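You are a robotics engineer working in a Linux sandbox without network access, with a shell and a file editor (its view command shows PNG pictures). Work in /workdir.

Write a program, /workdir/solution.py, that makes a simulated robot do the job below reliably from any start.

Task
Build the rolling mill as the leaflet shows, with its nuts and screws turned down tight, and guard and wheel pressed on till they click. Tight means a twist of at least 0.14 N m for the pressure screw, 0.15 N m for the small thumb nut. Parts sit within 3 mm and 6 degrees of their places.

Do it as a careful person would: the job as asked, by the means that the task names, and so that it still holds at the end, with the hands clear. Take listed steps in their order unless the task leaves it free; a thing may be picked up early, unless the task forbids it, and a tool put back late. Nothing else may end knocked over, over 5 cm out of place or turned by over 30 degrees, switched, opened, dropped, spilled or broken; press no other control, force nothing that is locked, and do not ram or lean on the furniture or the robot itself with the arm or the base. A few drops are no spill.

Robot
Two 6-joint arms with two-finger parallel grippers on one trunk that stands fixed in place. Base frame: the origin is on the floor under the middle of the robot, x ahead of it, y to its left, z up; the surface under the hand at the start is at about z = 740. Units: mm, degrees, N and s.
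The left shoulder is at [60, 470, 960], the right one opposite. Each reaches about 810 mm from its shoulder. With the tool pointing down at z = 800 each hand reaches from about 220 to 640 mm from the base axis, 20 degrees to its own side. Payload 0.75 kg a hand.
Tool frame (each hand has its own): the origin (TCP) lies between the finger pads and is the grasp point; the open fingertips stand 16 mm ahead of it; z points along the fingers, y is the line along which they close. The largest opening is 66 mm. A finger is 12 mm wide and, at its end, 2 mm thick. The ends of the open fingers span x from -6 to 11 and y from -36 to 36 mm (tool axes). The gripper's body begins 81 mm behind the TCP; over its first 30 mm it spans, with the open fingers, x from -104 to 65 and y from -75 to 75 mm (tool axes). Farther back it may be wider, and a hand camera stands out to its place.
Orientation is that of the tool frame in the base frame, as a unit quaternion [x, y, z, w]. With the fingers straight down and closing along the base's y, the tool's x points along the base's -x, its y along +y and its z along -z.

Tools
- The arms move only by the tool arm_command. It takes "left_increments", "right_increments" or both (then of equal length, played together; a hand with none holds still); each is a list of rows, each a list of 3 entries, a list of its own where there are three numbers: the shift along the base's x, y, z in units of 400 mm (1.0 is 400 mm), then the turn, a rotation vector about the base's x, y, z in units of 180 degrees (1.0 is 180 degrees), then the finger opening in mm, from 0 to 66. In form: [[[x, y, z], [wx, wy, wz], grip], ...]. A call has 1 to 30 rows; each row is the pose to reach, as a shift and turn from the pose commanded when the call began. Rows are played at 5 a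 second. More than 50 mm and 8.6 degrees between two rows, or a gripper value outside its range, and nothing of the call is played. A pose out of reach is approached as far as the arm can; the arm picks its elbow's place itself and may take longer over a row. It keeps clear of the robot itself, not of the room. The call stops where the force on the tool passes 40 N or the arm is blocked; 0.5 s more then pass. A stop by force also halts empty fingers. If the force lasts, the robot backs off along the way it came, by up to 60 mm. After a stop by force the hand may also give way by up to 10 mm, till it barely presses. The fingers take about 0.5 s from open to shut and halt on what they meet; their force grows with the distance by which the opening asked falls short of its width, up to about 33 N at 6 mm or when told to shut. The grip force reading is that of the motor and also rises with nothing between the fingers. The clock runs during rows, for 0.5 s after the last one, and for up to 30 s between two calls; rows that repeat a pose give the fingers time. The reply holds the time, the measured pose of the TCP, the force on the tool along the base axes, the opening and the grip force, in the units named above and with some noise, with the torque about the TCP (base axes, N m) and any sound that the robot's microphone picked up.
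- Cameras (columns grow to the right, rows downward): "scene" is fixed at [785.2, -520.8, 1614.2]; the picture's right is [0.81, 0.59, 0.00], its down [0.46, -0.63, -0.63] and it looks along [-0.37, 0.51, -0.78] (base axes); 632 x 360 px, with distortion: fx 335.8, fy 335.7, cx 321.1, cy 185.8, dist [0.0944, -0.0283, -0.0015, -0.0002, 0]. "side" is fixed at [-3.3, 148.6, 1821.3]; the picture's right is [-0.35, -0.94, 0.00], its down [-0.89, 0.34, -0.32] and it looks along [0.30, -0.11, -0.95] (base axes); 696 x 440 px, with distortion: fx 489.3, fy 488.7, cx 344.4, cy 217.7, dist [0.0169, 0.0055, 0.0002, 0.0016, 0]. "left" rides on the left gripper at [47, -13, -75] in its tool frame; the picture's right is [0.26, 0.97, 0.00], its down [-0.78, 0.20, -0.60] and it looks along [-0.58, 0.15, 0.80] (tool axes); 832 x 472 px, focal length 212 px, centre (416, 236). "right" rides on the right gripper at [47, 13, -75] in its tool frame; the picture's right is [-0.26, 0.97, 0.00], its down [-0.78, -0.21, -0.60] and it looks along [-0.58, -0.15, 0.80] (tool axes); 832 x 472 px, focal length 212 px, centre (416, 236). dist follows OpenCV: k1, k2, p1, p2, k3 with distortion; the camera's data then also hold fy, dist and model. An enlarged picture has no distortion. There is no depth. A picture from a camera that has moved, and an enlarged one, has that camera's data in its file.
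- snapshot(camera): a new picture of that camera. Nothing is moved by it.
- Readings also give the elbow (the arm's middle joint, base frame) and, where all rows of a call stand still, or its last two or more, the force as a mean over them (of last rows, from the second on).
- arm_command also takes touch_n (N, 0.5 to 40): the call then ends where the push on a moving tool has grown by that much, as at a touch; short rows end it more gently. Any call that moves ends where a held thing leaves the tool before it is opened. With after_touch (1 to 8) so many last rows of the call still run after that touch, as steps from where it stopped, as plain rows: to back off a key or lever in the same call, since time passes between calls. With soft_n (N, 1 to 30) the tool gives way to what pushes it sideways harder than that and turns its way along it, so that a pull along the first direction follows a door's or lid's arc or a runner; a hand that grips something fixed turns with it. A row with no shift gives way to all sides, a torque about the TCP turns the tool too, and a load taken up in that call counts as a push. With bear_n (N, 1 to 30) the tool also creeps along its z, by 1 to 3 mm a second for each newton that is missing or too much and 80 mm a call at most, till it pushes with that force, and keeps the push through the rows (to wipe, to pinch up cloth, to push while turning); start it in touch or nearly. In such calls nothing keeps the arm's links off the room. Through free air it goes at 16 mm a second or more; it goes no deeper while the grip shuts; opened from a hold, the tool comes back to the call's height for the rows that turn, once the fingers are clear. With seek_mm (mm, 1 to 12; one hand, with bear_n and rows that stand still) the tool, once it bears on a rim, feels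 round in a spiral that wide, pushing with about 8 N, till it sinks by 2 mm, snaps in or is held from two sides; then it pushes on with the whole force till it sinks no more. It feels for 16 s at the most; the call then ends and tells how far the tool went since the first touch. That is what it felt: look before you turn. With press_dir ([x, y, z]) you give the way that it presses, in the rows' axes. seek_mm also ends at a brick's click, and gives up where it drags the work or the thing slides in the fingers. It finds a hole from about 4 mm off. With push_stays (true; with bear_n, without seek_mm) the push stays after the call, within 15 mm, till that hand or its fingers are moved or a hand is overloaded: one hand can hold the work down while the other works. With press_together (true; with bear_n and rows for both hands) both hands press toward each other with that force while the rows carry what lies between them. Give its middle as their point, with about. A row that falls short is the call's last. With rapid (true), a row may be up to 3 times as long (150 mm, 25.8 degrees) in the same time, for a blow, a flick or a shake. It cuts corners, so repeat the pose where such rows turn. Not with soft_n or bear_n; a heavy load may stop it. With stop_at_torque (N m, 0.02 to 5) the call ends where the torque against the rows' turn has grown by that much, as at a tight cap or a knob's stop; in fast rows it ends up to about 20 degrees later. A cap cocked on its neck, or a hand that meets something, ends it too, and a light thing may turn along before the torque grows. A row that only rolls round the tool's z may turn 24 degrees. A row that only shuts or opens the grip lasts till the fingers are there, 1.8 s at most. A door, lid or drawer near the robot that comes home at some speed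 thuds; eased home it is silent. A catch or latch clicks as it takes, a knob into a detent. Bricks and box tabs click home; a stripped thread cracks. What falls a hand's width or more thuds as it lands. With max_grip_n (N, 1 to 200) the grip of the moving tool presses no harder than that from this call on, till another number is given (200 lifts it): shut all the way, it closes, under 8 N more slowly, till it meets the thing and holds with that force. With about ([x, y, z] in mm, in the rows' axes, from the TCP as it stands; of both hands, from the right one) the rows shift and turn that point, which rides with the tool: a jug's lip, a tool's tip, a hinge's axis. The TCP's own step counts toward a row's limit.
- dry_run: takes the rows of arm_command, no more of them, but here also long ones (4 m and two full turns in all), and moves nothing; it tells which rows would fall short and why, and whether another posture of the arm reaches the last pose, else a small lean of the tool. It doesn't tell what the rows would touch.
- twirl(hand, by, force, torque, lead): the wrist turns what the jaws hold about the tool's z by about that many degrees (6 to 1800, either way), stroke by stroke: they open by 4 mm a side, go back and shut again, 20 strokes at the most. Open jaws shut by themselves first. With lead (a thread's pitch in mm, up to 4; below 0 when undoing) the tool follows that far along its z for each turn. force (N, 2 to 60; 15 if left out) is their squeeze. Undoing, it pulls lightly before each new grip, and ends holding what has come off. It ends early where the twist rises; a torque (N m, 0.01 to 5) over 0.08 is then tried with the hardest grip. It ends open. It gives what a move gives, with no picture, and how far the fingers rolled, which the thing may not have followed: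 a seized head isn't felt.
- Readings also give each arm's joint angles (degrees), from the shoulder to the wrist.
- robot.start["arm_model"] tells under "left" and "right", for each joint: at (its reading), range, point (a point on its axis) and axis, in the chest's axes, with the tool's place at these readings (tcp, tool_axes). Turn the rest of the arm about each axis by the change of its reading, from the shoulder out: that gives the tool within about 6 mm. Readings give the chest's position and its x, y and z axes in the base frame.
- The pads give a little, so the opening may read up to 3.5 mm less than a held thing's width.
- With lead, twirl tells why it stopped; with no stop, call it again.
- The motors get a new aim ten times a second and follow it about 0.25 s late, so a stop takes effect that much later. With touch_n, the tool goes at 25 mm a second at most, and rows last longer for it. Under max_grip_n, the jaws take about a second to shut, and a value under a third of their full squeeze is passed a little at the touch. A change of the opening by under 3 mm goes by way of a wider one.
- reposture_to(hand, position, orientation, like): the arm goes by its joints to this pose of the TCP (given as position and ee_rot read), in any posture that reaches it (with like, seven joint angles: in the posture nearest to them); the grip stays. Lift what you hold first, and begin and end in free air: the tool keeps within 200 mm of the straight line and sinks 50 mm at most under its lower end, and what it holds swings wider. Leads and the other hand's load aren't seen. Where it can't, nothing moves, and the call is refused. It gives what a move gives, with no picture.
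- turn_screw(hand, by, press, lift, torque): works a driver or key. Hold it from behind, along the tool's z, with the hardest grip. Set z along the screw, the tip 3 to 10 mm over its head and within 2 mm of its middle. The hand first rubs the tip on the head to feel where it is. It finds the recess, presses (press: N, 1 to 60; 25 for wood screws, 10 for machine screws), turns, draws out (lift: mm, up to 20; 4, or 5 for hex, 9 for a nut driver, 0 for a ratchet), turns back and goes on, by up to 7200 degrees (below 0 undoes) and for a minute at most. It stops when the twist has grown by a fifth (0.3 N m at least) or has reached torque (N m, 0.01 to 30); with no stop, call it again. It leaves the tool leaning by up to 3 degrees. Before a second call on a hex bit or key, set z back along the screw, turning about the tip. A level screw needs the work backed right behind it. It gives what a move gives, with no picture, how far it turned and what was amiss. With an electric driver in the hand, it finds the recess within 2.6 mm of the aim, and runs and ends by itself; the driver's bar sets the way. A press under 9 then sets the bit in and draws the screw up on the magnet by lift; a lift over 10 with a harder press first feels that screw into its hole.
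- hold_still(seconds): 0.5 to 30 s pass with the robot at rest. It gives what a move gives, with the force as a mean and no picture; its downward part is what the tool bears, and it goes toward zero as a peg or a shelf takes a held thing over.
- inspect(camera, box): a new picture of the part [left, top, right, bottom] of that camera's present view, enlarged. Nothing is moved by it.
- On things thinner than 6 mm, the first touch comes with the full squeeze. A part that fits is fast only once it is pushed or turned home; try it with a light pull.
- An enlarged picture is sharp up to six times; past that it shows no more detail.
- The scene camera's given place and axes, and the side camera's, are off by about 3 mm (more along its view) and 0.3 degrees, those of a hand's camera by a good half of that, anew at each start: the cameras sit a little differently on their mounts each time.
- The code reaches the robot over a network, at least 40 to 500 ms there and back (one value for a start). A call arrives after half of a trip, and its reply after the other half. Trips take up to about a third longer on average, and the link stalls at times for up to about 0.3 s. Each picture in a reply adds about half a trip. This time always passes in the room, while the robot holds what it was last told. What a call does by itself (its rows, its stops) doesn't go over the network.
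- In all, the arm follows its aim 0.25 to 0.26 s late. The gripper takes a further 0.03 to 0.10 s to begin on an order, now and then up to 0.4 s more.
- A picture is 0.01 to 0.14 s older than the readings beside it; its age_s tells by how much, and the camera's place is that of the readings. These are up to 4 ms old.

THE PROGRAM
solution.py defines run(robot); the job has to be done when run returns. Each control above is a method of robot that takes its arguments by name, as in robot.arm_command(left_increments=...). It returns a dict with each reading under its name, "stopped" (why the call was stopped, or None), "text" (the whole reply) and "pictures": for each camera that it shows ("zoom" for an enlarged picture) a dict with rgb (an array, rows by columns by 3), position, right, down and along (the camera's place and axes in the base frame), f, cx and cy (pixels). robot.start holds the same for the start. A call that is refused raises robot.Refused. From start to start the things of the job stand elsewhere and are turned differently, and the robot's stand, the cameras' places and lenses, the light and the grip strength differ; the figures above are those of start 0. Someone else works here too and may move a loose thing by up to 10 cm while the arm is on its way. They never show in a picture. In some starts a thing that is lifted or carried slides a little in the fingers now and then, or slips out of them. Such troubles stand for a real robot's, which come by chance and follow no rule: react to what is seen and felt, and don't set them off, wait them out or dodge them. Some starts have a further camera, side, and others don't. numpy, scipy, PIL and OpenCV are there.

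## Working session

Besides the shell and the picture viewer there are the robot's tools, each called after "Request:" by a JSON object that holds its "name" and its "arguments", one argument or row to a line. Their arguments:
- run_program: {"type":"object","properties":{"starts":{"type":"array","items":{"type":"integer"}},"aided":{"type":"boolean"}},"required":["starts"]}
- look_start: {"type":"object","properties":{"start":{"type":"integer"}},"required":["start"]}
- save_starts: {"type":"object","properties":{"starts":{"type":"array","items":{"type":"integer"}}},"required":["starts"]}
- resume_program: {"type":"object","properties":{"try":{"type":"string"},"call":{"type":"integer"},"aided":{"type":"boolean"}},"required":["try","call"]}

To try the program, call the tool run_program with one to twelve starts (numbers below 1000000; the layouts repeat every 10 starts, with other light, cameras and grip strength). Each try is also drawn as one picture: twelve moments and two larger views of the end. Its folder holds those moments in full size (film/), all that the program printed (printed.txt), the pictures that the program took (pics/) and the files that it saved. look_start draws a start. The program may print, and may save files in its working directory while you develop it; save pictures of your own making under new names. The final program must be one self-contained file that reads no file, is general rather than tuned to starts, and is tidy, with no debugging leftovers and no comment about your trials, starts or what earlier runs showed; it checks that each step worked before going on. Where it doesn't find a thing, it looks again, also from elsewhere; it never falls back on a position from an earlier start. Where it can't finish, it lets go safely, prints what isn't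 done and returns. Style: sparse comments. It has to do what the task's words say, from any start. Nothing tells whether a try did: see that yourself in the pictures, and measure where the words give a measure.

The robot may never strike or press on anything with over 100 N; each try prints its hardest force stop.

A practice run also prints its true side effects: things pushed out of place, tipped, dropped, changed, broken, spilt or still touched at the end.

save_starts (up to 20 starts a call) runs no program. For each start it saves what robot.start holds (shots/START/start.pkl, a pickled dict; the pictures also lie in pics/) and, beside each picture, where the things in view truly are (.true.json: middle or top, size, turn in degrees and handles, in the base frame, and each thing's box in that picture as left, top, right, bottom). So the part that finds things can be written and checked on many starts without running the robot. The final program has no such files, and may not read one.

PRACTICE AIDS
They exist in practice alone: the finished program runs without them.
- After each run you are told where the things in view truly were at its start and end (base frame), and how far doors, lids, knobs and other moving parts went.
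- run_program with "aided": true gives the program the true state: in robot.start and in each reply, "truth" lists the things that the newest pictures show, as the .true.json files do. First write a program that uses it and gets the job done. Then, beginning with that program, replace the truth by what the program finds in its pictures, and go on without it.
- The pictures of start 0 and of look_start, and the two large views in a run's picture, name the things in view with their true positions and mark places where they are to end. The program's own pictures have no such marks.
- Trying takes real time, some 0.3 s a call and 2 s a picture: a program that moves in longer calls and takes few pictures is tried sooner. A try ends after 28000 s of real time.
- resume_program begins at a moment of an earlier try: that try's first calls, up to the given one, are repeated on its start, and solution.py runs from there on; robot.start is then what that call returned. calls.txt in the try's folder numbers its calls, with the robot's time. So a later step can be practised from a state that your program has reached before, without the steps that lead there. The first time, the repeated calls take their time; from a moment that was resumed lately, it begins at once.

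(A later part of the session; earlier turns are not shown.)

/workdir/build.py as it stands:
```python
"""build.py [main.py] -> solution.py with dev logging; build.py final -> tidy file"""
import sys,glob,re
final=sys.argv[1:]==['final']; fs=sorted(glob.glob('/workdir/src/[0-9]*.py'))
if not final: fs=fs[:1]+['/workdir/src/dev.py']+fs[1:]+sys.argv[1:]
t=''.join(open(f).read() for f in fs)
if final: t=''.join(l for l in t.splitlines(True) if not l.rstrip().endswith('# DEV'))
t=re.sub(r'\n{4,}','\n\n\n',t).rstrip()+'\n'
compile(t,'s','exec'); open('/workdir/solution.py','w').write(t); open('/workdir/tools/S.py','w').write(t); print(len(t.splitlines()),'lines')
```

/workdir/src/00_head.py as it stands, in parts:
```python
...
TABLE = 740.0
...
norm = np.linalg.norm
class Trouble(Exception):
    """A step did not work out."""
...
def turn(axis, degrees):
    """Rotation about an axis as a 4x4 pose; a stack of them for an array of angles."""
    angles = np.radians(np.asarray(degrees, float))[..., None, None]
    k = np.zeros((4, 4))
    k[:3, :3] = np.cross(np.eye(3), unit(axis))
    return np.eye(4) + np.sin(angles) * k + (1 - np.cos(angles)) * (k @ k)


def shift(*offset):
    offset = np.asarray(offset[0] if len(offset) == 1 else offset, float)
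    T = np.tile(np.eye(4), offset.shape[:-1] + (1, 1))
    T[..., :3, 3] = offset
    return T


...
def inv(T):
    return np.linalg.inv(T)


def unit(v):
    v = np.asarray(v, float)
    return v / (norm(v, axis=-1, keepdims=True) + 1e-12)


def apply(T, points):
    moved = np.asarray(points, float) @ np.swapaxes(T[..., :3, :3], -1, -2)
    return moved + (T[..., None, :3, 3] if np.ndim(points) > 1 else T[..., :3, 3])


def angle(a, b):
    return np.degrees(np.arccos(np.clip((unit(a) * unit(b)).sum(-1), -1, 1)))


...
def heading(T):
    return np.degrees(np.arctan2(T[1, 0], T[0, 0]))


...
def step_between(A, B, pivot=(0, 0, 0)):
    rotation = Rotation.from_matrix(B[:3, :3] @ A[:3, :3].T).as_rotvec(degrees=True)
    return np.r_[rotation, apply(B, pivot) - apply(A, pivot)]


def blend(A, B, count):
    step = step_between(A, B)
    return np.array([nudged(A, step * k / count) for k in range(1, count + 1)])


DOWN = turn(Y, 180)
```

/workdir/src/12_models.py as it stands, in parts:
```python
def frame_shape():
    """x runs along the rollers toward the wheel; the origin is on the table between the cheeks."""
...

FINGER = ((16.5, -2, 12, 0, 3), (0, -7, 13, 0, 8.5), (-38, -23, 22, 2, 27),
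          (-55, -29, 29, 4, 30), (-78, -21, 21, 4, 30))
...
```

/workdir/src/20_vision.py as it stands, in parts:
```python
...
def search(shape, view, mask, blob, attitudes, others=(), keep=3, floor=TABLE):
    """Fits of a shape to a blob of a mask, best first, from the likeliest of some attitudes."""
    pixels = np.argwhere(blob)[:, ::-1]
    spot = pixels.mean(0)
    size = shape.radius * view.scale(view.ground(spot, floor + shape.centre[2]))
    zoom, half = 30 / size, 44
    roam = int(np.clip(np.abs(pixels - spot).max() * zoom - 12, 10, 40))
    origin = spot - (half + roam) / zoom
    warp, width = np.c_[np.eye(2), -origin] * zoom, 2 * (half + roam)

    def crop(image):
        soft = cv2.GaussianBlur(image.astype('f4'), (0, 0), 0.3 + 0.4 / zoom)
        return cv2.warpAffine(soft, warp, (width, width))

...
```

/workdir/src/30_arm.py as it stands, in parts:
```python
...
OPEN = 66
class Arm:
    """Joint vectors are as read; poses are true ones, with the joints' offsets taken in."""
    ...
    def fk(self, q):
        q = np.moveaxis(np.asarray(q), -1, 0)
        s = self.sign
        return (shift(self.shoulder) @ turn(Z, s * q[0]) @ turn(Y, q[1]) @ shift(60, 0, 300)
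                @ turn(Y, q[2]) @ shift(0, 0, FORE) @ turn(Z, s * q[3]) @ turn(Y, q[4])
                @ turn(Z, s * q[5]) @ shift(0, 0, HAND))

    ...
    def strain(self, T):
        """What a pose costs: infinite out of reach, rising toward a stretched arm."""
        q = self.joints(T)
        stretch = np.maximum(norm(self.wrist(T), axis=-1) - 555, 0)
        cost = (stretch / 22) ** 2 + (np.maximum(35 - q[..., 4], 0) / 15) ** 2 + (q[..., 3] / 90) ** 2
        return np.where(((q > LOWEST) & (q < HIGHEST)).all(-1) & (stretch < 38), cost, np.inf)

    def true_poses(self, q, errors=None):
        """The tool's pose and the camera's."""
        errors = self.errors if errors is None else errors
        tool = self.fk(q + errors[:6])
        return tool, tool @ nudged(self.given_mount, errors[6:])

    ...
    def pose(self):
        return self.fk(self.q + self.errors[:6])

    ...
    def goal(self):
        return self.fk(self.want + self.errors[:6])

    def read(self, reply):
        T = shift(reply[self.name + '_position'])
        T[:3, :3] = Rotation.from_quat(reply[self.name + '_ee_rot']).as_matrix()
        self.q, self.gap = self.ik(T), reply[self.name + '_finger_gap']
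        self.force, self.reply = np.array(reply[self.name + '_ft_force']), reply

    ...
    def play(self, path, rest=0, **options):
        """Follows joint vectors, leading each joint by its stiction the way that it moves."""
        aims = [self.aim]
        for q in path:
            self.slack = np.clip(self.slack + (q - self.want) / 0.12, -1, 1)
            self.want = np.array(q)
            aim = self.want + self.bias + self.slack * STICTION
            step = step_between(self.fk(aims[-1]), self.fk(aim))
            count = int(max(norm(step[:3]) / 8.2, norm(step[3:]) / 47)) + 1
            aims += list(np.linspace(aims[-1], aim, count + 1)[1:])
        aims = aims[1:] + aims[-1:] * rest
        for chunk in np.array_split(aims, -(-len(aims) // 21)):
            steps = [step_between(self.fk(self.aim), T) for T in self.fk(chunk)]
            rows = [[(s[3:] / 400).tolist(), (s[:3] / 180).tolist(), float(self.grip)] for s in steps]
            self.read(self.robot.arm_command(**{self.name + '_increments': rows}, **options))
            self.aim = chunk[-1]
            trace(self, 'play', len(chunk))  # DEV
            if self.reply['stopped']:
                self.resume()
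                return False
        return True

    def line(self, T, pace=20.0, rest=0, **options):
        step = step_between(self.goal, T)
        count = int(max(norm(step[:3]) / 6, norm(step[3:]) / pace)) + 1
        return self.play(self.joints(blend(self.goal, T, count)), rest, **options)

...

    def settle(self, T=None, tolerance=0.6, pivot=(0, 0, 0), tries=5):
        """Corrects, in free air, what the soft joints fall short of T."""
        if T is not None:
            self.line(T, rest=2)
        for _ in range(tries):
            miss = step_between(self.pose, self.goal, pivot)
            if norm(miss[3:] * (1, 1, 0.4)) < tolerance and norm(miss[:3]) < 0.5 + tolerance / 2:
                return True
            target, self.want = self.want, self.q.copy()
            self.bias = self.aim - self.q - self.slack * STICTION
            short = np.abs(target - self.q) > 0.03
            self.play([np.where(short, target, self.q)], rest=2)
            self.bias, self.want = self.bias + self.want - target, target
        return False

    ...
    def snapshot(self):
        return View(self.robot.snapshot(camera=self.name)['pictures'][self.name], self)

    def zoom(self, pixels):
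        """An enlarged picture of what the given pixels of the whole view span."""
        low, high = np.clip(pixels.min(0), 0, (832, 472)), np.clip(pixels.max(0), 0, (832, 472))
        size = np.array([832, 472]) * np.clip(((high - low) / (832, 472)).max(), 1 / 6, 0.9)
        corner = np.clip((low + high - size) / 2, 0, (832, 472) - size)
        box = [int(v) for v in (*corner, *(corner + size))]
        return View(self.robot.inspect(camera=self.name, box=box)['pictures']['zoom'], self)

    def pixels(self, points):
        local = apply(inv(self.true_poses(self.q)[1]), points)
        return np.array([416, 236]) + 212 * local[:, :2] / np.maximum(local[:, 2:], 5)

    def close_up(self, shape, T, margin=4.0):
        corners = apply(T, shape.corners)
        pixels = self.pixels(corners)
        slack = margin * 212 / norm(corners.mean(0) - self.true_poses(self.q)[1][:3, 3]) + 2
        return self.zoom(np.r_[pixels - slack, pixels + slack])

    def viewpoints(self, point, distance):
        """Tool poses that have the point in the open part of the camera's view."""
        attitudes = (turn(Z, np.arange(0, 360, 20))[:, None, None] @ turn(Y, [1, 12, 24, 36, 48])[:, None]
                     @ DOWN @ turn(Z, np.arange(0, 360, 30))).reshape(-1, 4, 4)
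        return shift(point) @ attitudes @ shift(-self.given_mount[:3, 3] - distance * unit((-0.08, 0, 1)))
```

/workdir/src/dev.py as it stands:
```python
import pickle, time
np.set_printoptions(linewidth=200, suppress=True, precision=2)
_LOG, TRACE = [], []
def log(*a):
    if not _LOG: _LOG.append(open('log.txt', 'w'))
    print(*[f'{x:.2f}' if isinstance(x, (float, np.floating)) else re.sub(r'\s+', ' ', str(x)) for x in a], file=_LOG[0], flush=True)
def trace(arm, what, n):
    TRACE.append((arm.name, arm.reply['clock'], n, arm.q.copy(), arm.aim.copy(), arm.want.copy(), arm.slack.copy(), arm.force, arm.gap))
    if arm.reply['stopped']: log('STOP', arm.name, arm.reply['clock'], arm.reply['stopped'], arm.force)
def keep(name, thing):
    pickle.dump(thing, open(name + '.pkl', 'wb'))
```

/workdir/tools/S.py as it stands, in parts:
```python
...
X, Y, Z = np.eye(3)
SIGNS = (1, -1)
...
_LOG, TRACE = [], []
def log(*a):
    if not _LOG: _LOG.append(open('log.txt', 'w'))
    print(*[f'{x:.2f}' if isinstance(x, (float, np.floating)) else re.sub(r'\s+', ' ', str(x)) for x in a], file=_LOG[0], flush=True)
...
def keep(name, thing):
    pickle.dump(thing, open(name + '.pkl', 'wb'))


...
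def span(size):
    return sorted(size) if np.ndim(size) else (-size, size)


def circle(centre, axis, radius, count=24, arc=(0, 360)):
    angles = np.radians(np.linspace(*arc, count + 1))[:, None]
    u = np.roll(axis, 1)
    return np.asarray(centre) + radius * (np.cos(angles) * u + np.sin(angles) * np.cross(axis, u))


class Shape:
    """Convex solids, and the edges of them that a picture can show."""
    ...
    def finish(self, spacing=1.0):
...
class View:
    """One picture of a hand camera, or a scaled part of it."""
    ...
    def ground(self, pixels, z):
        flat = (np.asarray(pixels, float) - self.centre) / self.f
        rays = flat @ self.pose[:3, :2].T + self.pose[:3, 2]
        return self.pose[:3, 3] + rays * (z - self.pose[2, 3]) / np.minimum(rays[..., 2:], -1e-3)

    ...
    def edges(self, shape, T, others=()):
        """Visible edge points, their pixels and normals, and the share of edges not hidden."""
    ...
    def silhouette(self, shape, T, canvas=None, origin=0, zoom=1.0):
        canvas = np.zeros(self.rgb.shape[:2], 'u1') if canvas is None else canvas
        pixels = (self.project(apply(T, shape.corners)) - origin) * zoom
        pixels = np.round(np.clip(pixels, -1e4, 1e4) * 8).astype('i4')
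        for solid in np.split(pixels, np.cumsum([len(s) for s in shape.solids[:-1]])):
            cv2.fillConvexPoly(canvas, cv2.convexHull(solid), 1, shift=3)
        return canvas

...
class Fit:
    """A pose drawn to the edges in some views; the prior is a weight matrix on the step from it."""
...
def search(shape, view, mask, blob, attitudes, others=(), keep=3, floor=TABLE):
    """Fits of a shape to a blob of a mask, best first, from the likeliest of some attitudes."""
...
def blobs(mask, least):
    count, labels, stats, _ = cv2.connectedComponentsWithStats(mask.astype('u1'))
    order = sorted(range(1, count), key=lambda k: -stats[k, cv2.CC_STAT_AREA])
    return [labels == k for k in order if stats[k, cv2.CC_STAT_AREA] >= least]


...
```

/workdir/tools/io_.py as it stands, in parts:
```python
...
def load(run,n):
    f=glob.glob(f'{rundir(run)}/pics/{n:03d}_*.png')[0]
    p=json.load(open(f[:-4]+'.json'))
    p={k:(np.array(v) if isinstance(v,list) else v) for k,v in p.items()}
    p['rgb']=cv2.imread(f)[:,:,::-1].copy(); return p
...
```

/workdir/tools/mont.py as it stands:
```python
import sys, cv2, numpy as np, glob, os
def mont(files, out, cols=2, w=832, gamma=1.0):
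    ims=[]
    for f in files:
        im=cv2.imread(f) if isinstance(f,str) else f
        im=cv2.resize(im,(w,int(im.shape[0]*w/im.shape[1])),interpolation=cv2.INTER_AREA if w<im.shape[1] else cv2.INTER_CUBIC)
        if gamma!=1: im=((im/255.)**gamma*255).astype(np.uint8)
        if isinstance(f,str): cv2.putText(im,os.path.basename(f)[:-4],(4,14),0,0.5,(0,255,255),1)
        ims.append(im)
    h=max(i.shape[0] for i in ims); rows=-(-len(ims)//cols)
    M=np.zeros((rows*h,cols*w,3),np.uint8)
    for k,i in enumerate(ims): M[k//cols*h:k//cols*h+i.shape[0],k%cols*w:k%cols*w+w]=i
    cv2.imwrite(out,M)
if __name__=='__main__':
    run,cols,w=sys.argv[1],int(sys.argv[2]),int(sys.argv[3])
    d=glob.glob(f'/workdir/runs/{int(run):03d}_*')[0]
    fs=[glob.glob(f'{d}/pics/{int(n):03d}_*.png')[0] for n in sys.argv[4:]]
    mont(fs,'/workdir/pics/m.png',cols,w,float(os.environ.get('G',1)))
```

```bash
cd /workdir && python3 - <<'E'
import re
def sub(f,a,b,n=1):
    t=open(f).read(); assert t.count(a)>=1,(f,a); open(f,'w').write(t.replace(a,b,n))
sub('src/00_head.py','''    rotation = Rotation.from_matrix(B[:3, :3] @ A[:3, :3].T).as_rotvec(degrees=True)
    return np.r_[rotation, apply(B, pivot) - apply(A, pivot)]''','''    rotation = Rotation.from_matrix((B @ inv(A))[..., :3, :3]).as_rotvec(degrees=True)
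    return np.concatenate([rotation, apply(B, pivot) - apply(A, pivot)], -1)''')
t=open('src/30_arm.py').read()
a=t.index('    def line(self'); b=t.index('    def settle(')
t=t[:a]+'''    def straight(self, A, B, pace=20.0):
        step = step_between(A, B)
        return self.joints(blend(A, B, int(max(norm(step[:3]) / 6, norm(step[3:]) / pace)) + 1))

    def line(self, T, pace=20.0, rest=0, **options):
        return self.play(self.straight(self.goal, T, pace), rest, **options)

    def sweep(self, A, B):
        """Joint vectors from A to B, with a soft start and end."""
        path = np.linspace(self.joints(A), self.joints(B), 41)
        steps = step_between(self.fk(path[:-1]), self.fk(path[1:]))
        rows = np.maximum(norm(steps[:, :3], axis=1) / 7.2, norm(steps[:, 3:], axis=1) / 38)
        rows = np.r_[0, np.cumsum(rows)]
        speeds = np.minimum(0.35 + 0.35 * np.arange(int(rows[-1]) + 3), 1)
        at = np.cumsum(np.minimum(speeds, speeds[::-1]))
        return np.transpose([np.interp(at / at[-1] * rows[-1], rows, q) for q in path.T])

    def raised(self, T, z):
        """T lifted to z, and drawn toward the shoulder as far as the reach demands."""
        T = shift(0, 0, max(z - T[2, 3], 0)) @ T
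        wrist = self.wrist(T)
        room = np.sqrt(max(max(585, min(norm(wrist), 590)) ** 2 - wrist[2] ** 2, 0))
        return shift(*unit(wrist[:2]) * min(room - norm(wrist[:2]), 0), 0) @ T

'''+t[b:]
t=t.replace("steps = [step_between(self.fk(self.aim), T) for T in self.fk(chunk)]","steps = step_between(self.fk(self.aim), self.fk(chunk))")
open('src/30_arm.py','w').write(t)
E
cat >> src/12_models.py <<'E'

def grid(x, y, z, spacing):
    sides = [np.linspace(*span(s), int(np.ceil(np.ptp(span(s)) / spacing)) + 1) for s in (x, y, z)]
    return np.stack(np.meshgrid(*sides), -1).reshape(-1, 3)


def finger_points():
    """Points on the skin of the +y finger when the jaws are shut."""
    points = []
    for z in (15.5, 12, 8, 4, 0, -5, -10, -16, -22, -30, -38, -46, -55, -65):
        x0, x1, y0, y1 = (np.interp(-z, [-row[0] for row in FINGER], [row[k] for row in FINGER])
                          for k in range(1, 5))
        slab = grid((x0, x1), (y0, y1), (z, z), 4.5 if z > -12 else 7)
        points.append(slab[np.isin(slab[:, 0], (x0, x1)) | np.isin(slab[:, 1], (y0, y1))])
    return np.concatenate(points)


FINGER_POINTS = finger_points()
BODY_POINTS = np.concatenate([
    grid(22, 77, (-72, -72), 11), grid((-104, -30), 25, (-81, -81), 11), grid((30, 62), 25, (-68, -68), 11),
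    grid((-104, 65), 25, (-111, -111), 25), grid(35, 77, (-111, -111), 25), grid(45, 45, (-240, -150), 45)])


def hand_points(gap):
    finger = FINGER_POINTS + (0, gap / 2, 0)
    return np.r_[finger, finger * (1, -1, 1), BODY_POINTS]


FRAME = frame_shape()
E
cat > src/35_terrain.py <<'E'

# ---------------------------------------------------------------- room to move

class Terrain:
    """The height of whatever stands on the table, a cell to the mm."""
    CORNER, SIZE = np.array([100, -800]), np.array([850, 1600])

    def __init__(self, solids):
        self.maps = {0: np.full(self.SIZE, TABLE, 'f4')}
        for solid in sorted(solids, key=lambda s: s[:, 2].max()):
            cells = np.round((solid[:, :2] - self.CORNER)[:, ::-1] * 8).astype('i4')
            cv2.fillConvexPoly(self.maps[0], cv2.convexHull(cells), float(solid[:, 2].max()), shift=3)

    def height(self, points, margin):
        if margin not in self.maps:
            disc = cv2.getStructuringElement(cv2.MORPH_ELLIPSE if margin < 8 else cv2.MORPH_RECT,
                                             (2 * margin + 1,) * 2)
            self.maps[margin] = cv2.dilate(self.maps[0], disc)
        cells = np.clip(points[..., :2] - self.CORNER + 0.5, 0, self.SIZE - 1).astype('i4')
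        return self.maps[margin][cells[..., 0], cells[..., 1]]

    def room(self, poses, points, margin):
        """How far the points, carried by each pose, stay above all that is within margin of them."""
        points = apply(poses, points)
        return (points[..., 2] - self.height(points, margin)).min(-1)


def solids_of(shape, T):
    return [apply(T, solid) for solid in shape.solids]

E
cat > src/40_scene.py <<'E'

# ---------------------------------------------------------------- the scene

class Scene:
    """Where things are, and how the arms truly stand."""

    def __init__(self, robot):
        self.robot = robot
        self.arms = [Arm(robot, 'left'), Arm(robot, 'right')]
        self.frames, self.sightings = [], []
        self.parts, self.fixed = [], []
        self.unseen = [grid((200, 950), 800, (TABLE, TABLE + 145), 2000),
                       grid((660, 950), (-250, 400), (TABLE, TABLE + 260), 2000)]
        self.busy = None

    @property
    def frame(self):
        return self.frames[-1]

    def things(self, but=()):
        things = [(FRAME, self.frame)] if self.frames and FRAME not in but else []
        return things + self.fixed + [(part.kind.shape, part.pose) for part in self.parts
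                                      if part.pose is not None and part not in but]

    def terrain(self, but=()):
        return Terrain(self.unseen + [s for thing in self.things(but) for s in solids_of(*thing)])

    def travel(self, arm, T, load=(), terrain=None, rest=1):
        """Rises, crosses at the lowest height that is clear, and comes down to T."""
        terrain = terrain or self.terrain()
        if self.busy is not arm:
            self.park(self.busy)
            self.busy = arm
        points = np.r_[hand_points(max(arm.grip, arm.gap)), np.reshape(load, (-1, 3))]
        for z in np.arange(min(arm.goal[2, 3], T[2, 3]), TABLE + 360, 12):
            A, B = arm.raised(arm.goal, z), arm.raised(T, z)
            across = np.linspace(arm.joints(A), arm.joints(B), 30) + arm.errors[:6]
            if terrain.room(arm.fk(across), points, 14).min() > 16:
                break
        path = [arm.straight(arm.goal, A, 25), arm.sweep(A, B), arm.straight(B, T, 25)]
        if not arm.play(np.concatenate(path), rest):
            raise Trouble(f'the {arm.name} arm met something on its way')

    def park(self, arm):
        if arm:
            self.busy = arm
            self.travel(arm, shift(250, -500 * arm.sign, TABLE + 250) @ DOWN, rest=0)
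            self.busy = None

    def look(self, arm, point, distance, wrist=None, unlike=None):
        """Brings the point into view, with the least motion or with the wrist's joints as given."""
        terrain, poses = self.terrain(), arm.viewpoints(point, distance)
        joints = arm.joints(poses)
        cost = arm.strain(poses) + norm(joints - arm.want, axis=1) / 30
        if wrist is not None:
            cost += norm(joints[:, (3, 5)] - wrist, axis=1) / 8
        if unlike is not None:
            cost += np.maximum(35 - angle(poses[:, :3, 2], unlike), 0) / 3
        for k in np.argsort(cost)[:300]:
            if cost[k] < np.inf and terrain.room(poses[k], hand_points(OPEN), 14) > 20:
                self.travel(arm, poses[k], terrain=terrain, rest=3)
                return True
        return False

    def note(self, view, fit):
        """Adds a sighting of the frame and fits the arms' errors and the frame's place to all."""
        to_camera = np.kron(np.eye(2), view.pose[:3, :3].T)
        spread = np.linalg.inv(to_camera @ fit.weight @ to_camera.T + 1e-4 * np.eye(6))
        weight = np.linalg.cholesky(np.linalg.inv(spread + np.diag([0.05] * 3 + [0.2] * 3) ** 2)).T
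        self.sightings.append((self.arms.index(view.arm), len(self.frames) - 1, view.joints,
                               inv(view.pose) @ fit.pose, weight))
        which, stand, joints, seen, weights = map(np.array, zip(*self.sightings))
        likely = np.tile([0.8, 0.8, 0.8, 2, 1.5, 2] + [0.2] * 3 + [1.3] * 3, 2)

        def frames(x):
            return shift(np.c_[x[24::3], x[25::3], np.full(len(self.frames), TABLE)]) @ turn(Z, x[26::3])

        def misses(x):
            cameras = np.zeros((len(which), 4, 4))
            for k, arm in enumerate(self.arms):
                cameras[which == k] = arm.true_poses(joints[which == k], x[12 * k:12 * k + 12])[1]
            steps = step_between(inv(cameras) @ frames(x)[stand], seen, FRAME.centre)
            weighed = (weights @ steps[..., None])[..., 0]
            weighed /= np.sqrt(1 + (weighed ** 2).mean(1, keepdims=True) / 4) ** 0.75
            return np.r_[weighed.ravel(), x[:24] / likely, (x - start)[24:] / 1000]

        start = np.concatenate([arm.errors for arm in self.arms]
                               + [(T[0, 3], T[1, 3], heading(T)) for T in self.frames])
        x = least_squares(misses, start, max_nfev=12).x
        self.arms[0].errors, self.arms[1].errors, self.frames = x[:12], x[12:24], list(frames(x))
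        log('note', view.arm.name, fit.score, fit.seen, 'miss', misses(x)[6 * len(which) - 6:6 * len(which)], 'err', view.arm.errors, 'frame', x[-3:])  # DEV

    def find_frame(self, arm, spots):
        """Looks for the frame round each spot in turn, knowing nothing of how it stands."""
        for spot in spots:
            if not self.look(arm, np.r_[spot, TABLE + 50], 380):
                continue
            view = arm.snapshot()
            for blob in blobs(blue(view), 900)[:2]:
                middle = view.ground(np.argwhere(blob).mean(0)[::-1], TABLE + 35)
                if not 250 < middle[0] < 750 or abs(middle[1]) > 350 or not self.look(arm, middle, 370):
                    continue
                view = arm.zoom(arm.pixels(middle + grid(100, 100, (-35, 100), 300)))
                mask = blue(view)
                fits = [fit for blob in blobs(mask, 3000)[:1] for fit in
                        search(FRAME, view, mask, blob, turn(Z, np.arange(0, 360, 5)), keep=4)]
                fits += [Fit(FRAME, fit.pose @ turn(Z, 180), [view], 8) for fit in fits]
                log('find', [round(float(f.score), 2) for f in fits])  # DEV
                best = max(fits, key=lambda fit: fit.score, default=None)
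                if best and best.score > 0.4:
                    if not self.frames or any(s[1] == len(self.frames) - 1 for s in self.sightings[:-1]):
                        self.frames.append(best.pose)
                    self.frames[-1] = best.pose
                    self.note(view, best)
                    return
                break
        raise Trouble('the frame was not found')

    def calibrate(self, arm):
        for distance, wrist in ((300, (-40, 80)), (220, (35, 130)), (280, (40, -20)),
                                (200, (-30, -90)), (330, (0, -130))):
            if self.look(arm, apply(self.frame, (0, 0, 55)), distance, wrist):
                view = arm.close_up(FRAME, self.frame, 10)
                fit = Fit(FRAME, self.frame, [view], 8)
                if fit.score > 0.35:
                    self.note(view, fit)


def blue(view):
    red, green, blue = np.moveaxis(np.log(cv2.GaussianBlur(view.rgb, (0, 0), 1.0) + 6.0), -1, 0)
    return ((blue - red > 0.3) & (blue - green > 0.12)).astype('f4')

E
mkdir -p mains; cat > mains/m1.py <<'E'

def run(robot):
    t0=time.process_time(); sc=Scene(robot)
    for arm in sc.arms: sc.park(arm)
    spots=[(480,30),(400,30),(580,30)]
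    for arm in sc.arms:
        sc.find_frame(arm,spots); sc.calibrate(arm); spots=[sc.frame[:2,3]]+spots
        log('t',arm.reply['clock'],'cpu',time.process_time()-t0)
    strips=[]
    for arm in sc.arms[::-1]:
        for x,pitch in((300,0),(420,0),(490,14),(500,32)):
            sc.travel(arm,shift(x,-300*arm.sign,995)@turn(Y,-pitch)@DOWN,rest=2); arm.snapshot()
    keep('cal',dict(errors=[a.errors for a in sc.arms],mount=[a.given_mount for a in sc.arms],frame=sc.frame,sight=sc.sightings,trace=TRACE))
    print('t',arm.reply['clock'],'cpu',round(time.process_time()-t0))
E
python3 build.py mains/m1.py && cd tools && cat > off.py <<'E'
"""offline access to a run's pictures with its calibration"""
import os,sys,pickle,glob,json,types
os.chdir('/workdir/tools')
from S import *
import S
from mont import mont
S.log=lambda *a:None
def rundirs(run): return sorted(glob.glob(f'/workdir/runs/{int(run):03d}_start*'),key=lambda d:int(d.split('start')[-1]))
def picture(f):
    p=json.load(open(f[:-4]+'.json')); p['rgb']=cv2.imread(f)[:,:,::-1].copy(); return p
def arms_of(d):
    c=pickle.load(open(d+'/cal.pkl','rb')); rb=types.SimpleNamespace(start=pickle.load(open('/workdir/shots/0/start.pkl','rb')))
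    sc=Scene(rb)
    for a,e,m in zip(sc.arms,c['errors'],c['mount']): a.errors=e; a.given_mount=m; a.gap=66
    sc.frames=[c['frame']]; return sc,c
def overlay(view,things,gamma=.8,others=(),k=1):
    im=((view.rgb[:,:,::-1]/255.)**gamma*255).astype('u1').copy(); im=cv2.resize(im,None,fx=k,fy=k,interpolation=cv2.INTER_CUBIC)
    for sh,T in things:
        for x,y in (view.edges(sh,T,[o for o in others if o[1] is not T])[1]+.5)*k-.5: cv2.circle(im,(int(x*16),int(y*16)),13,(0,255,0),-1,cv2.LINE_AA,4)
    return im
E
cat > t0.py <<'E'
from off import *
import time
rb=types.SimpleNamespace(start=pickle.load(open('/workdir/shots/0/start.pkl','rb'))); sc=Scene(rb); L,R=sc.arms
print(L.q,R.q,len(FRAME.points),len(hand_points(30)))
ims=[]
for n,a,g in((5,R,66),(14,L,0),(17,L,25),(106,L,16)):
    f=glob.glob(f'/workdir/runs/007_start5/pics/{n:03d}_*.png')
    if not f: continue
    a.gap=g; v=View(picture(f[0]),a); im=v.rgb[:,:,::-1].copy(); m=v.silhouette(v.fingers,v.tool)
    cv2.drawContours(im,cv2.findContours(m,0,1)[0],-1,(0,255,0),1); ims.append(im)
R.gap=66;v=View(picture('/workdir/runs/005_start0/pics/113_zoom.png'),R); m=blue(v); t=time.time()
fits=search(FRAME,v,m,blobs(m,3000)[0],turn(Z,np.arange(0,360,5)),keep=4); print(time.time()-t,[(round(f.score,2),f.pose[:3,3],round(heading(f.pose))) for f in fits])
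ims[0]=overlay(v,[(FRAME,fits[0].pose)]); mont(ims,'../pics/m.png',2,700)
E
python3 t0.py
```

```text
813 lines
[51.49 15.26 81.47  0.   84.   51.49] [50.32  8.37 74.63 -0.03 97.57 50.32] 2156 718
1.068429946899414 [(np.float64(0.27), array([423.33,  54.54, 743.39]), 19), (np.float64(0.3), array([420.26,  34.88, 746.19]), 1), (np.float64(0.26), array([420.64,  46.45, 744.32]), 25), (np.float64(0.24), array([405.02,  27.51, 741.83]), -167)]
```

View /workdir/pics/m.png

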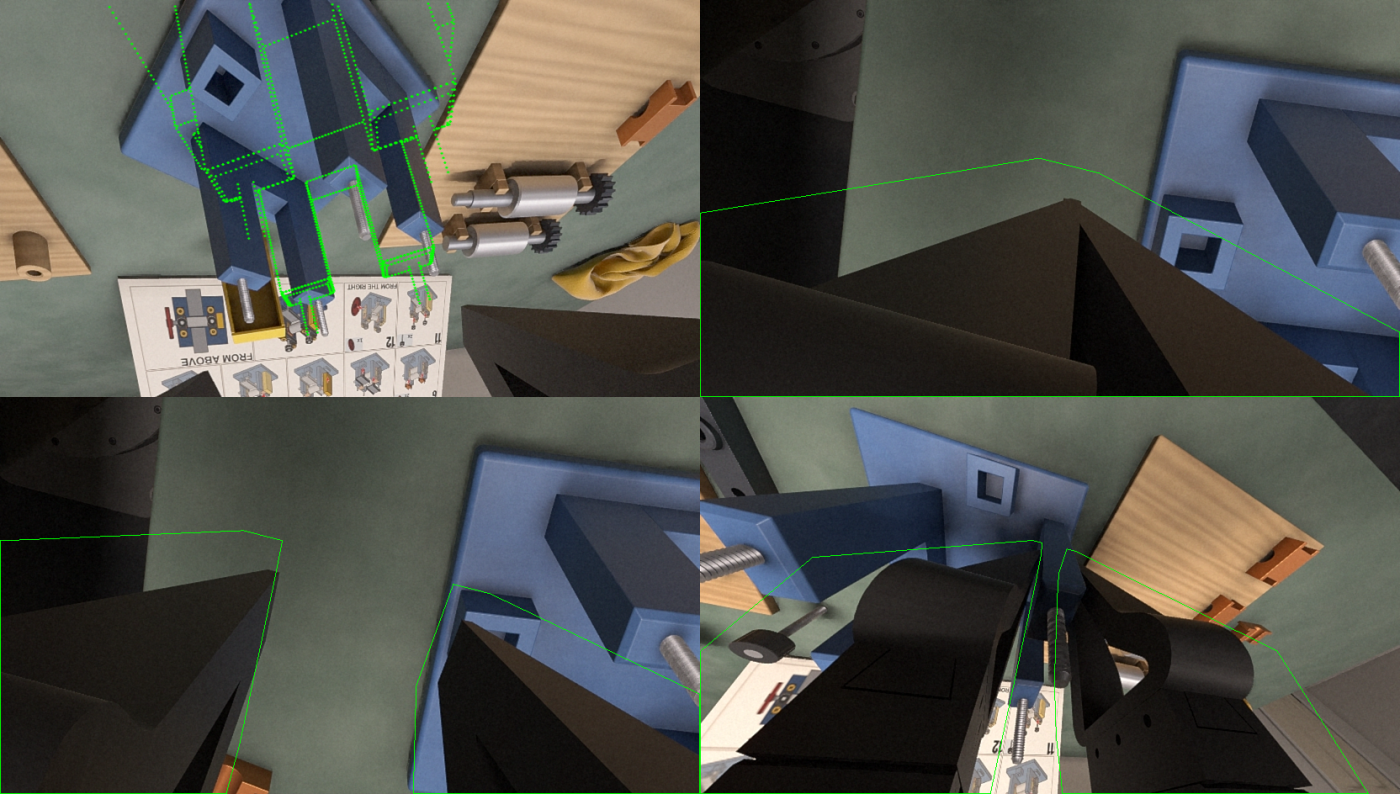

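```bash
cd /workdir && python3 - <<'E'
t=open('src/12_models.py').read()
a=t.index('FINGER = (('); b=t.index('def grid(')
t=t[:a]+'''# Sections through the +y finger of shut jaws: z, from x, to x, from y, to y.
FINGER = ((16, -6, 10, 0, 2.5), (0, -7, 12, 0, 8), (-40, -23, 21, 2, 27),
          (-55, -29, 28, 4, 29), (-78, -21, 21, 4, 29))
KNUCKLE = ((-45, -26, 25, 3, 28), (-50, -29, 28, 4, 29), (-58, -29, 28, 4, 29), (-63, -21, 22, 4, 29))


@functools.lru_cache
def finger_shape(gap):
    s = Shape()
    for side, sections in itertools.product(SIGNS, (FINGER[:3] + ((-78, -21, 21, 4, 29),), KNUCKLE)):
        s.solids.append(np.array([(x, side * (gap / 2 + y), z) for z, x0, x1, y0, y1 in sections
                                  for x in (x0 - 1, x1 + 1) for y in (y0 - 1, y1 + 1)]))
    return s.finish()


'''+t[b:]
open('src/12_models.py','w').write(t)
t=open('src/20_vision.py').read()
t=t.replace("zoom, half = 30 / size, 44","zoom, half = 27 / size, 46")
open('src/20_vision.py','w').write(t)
E
python3 build.py mains/m1.py
```

```text
814 lines
```

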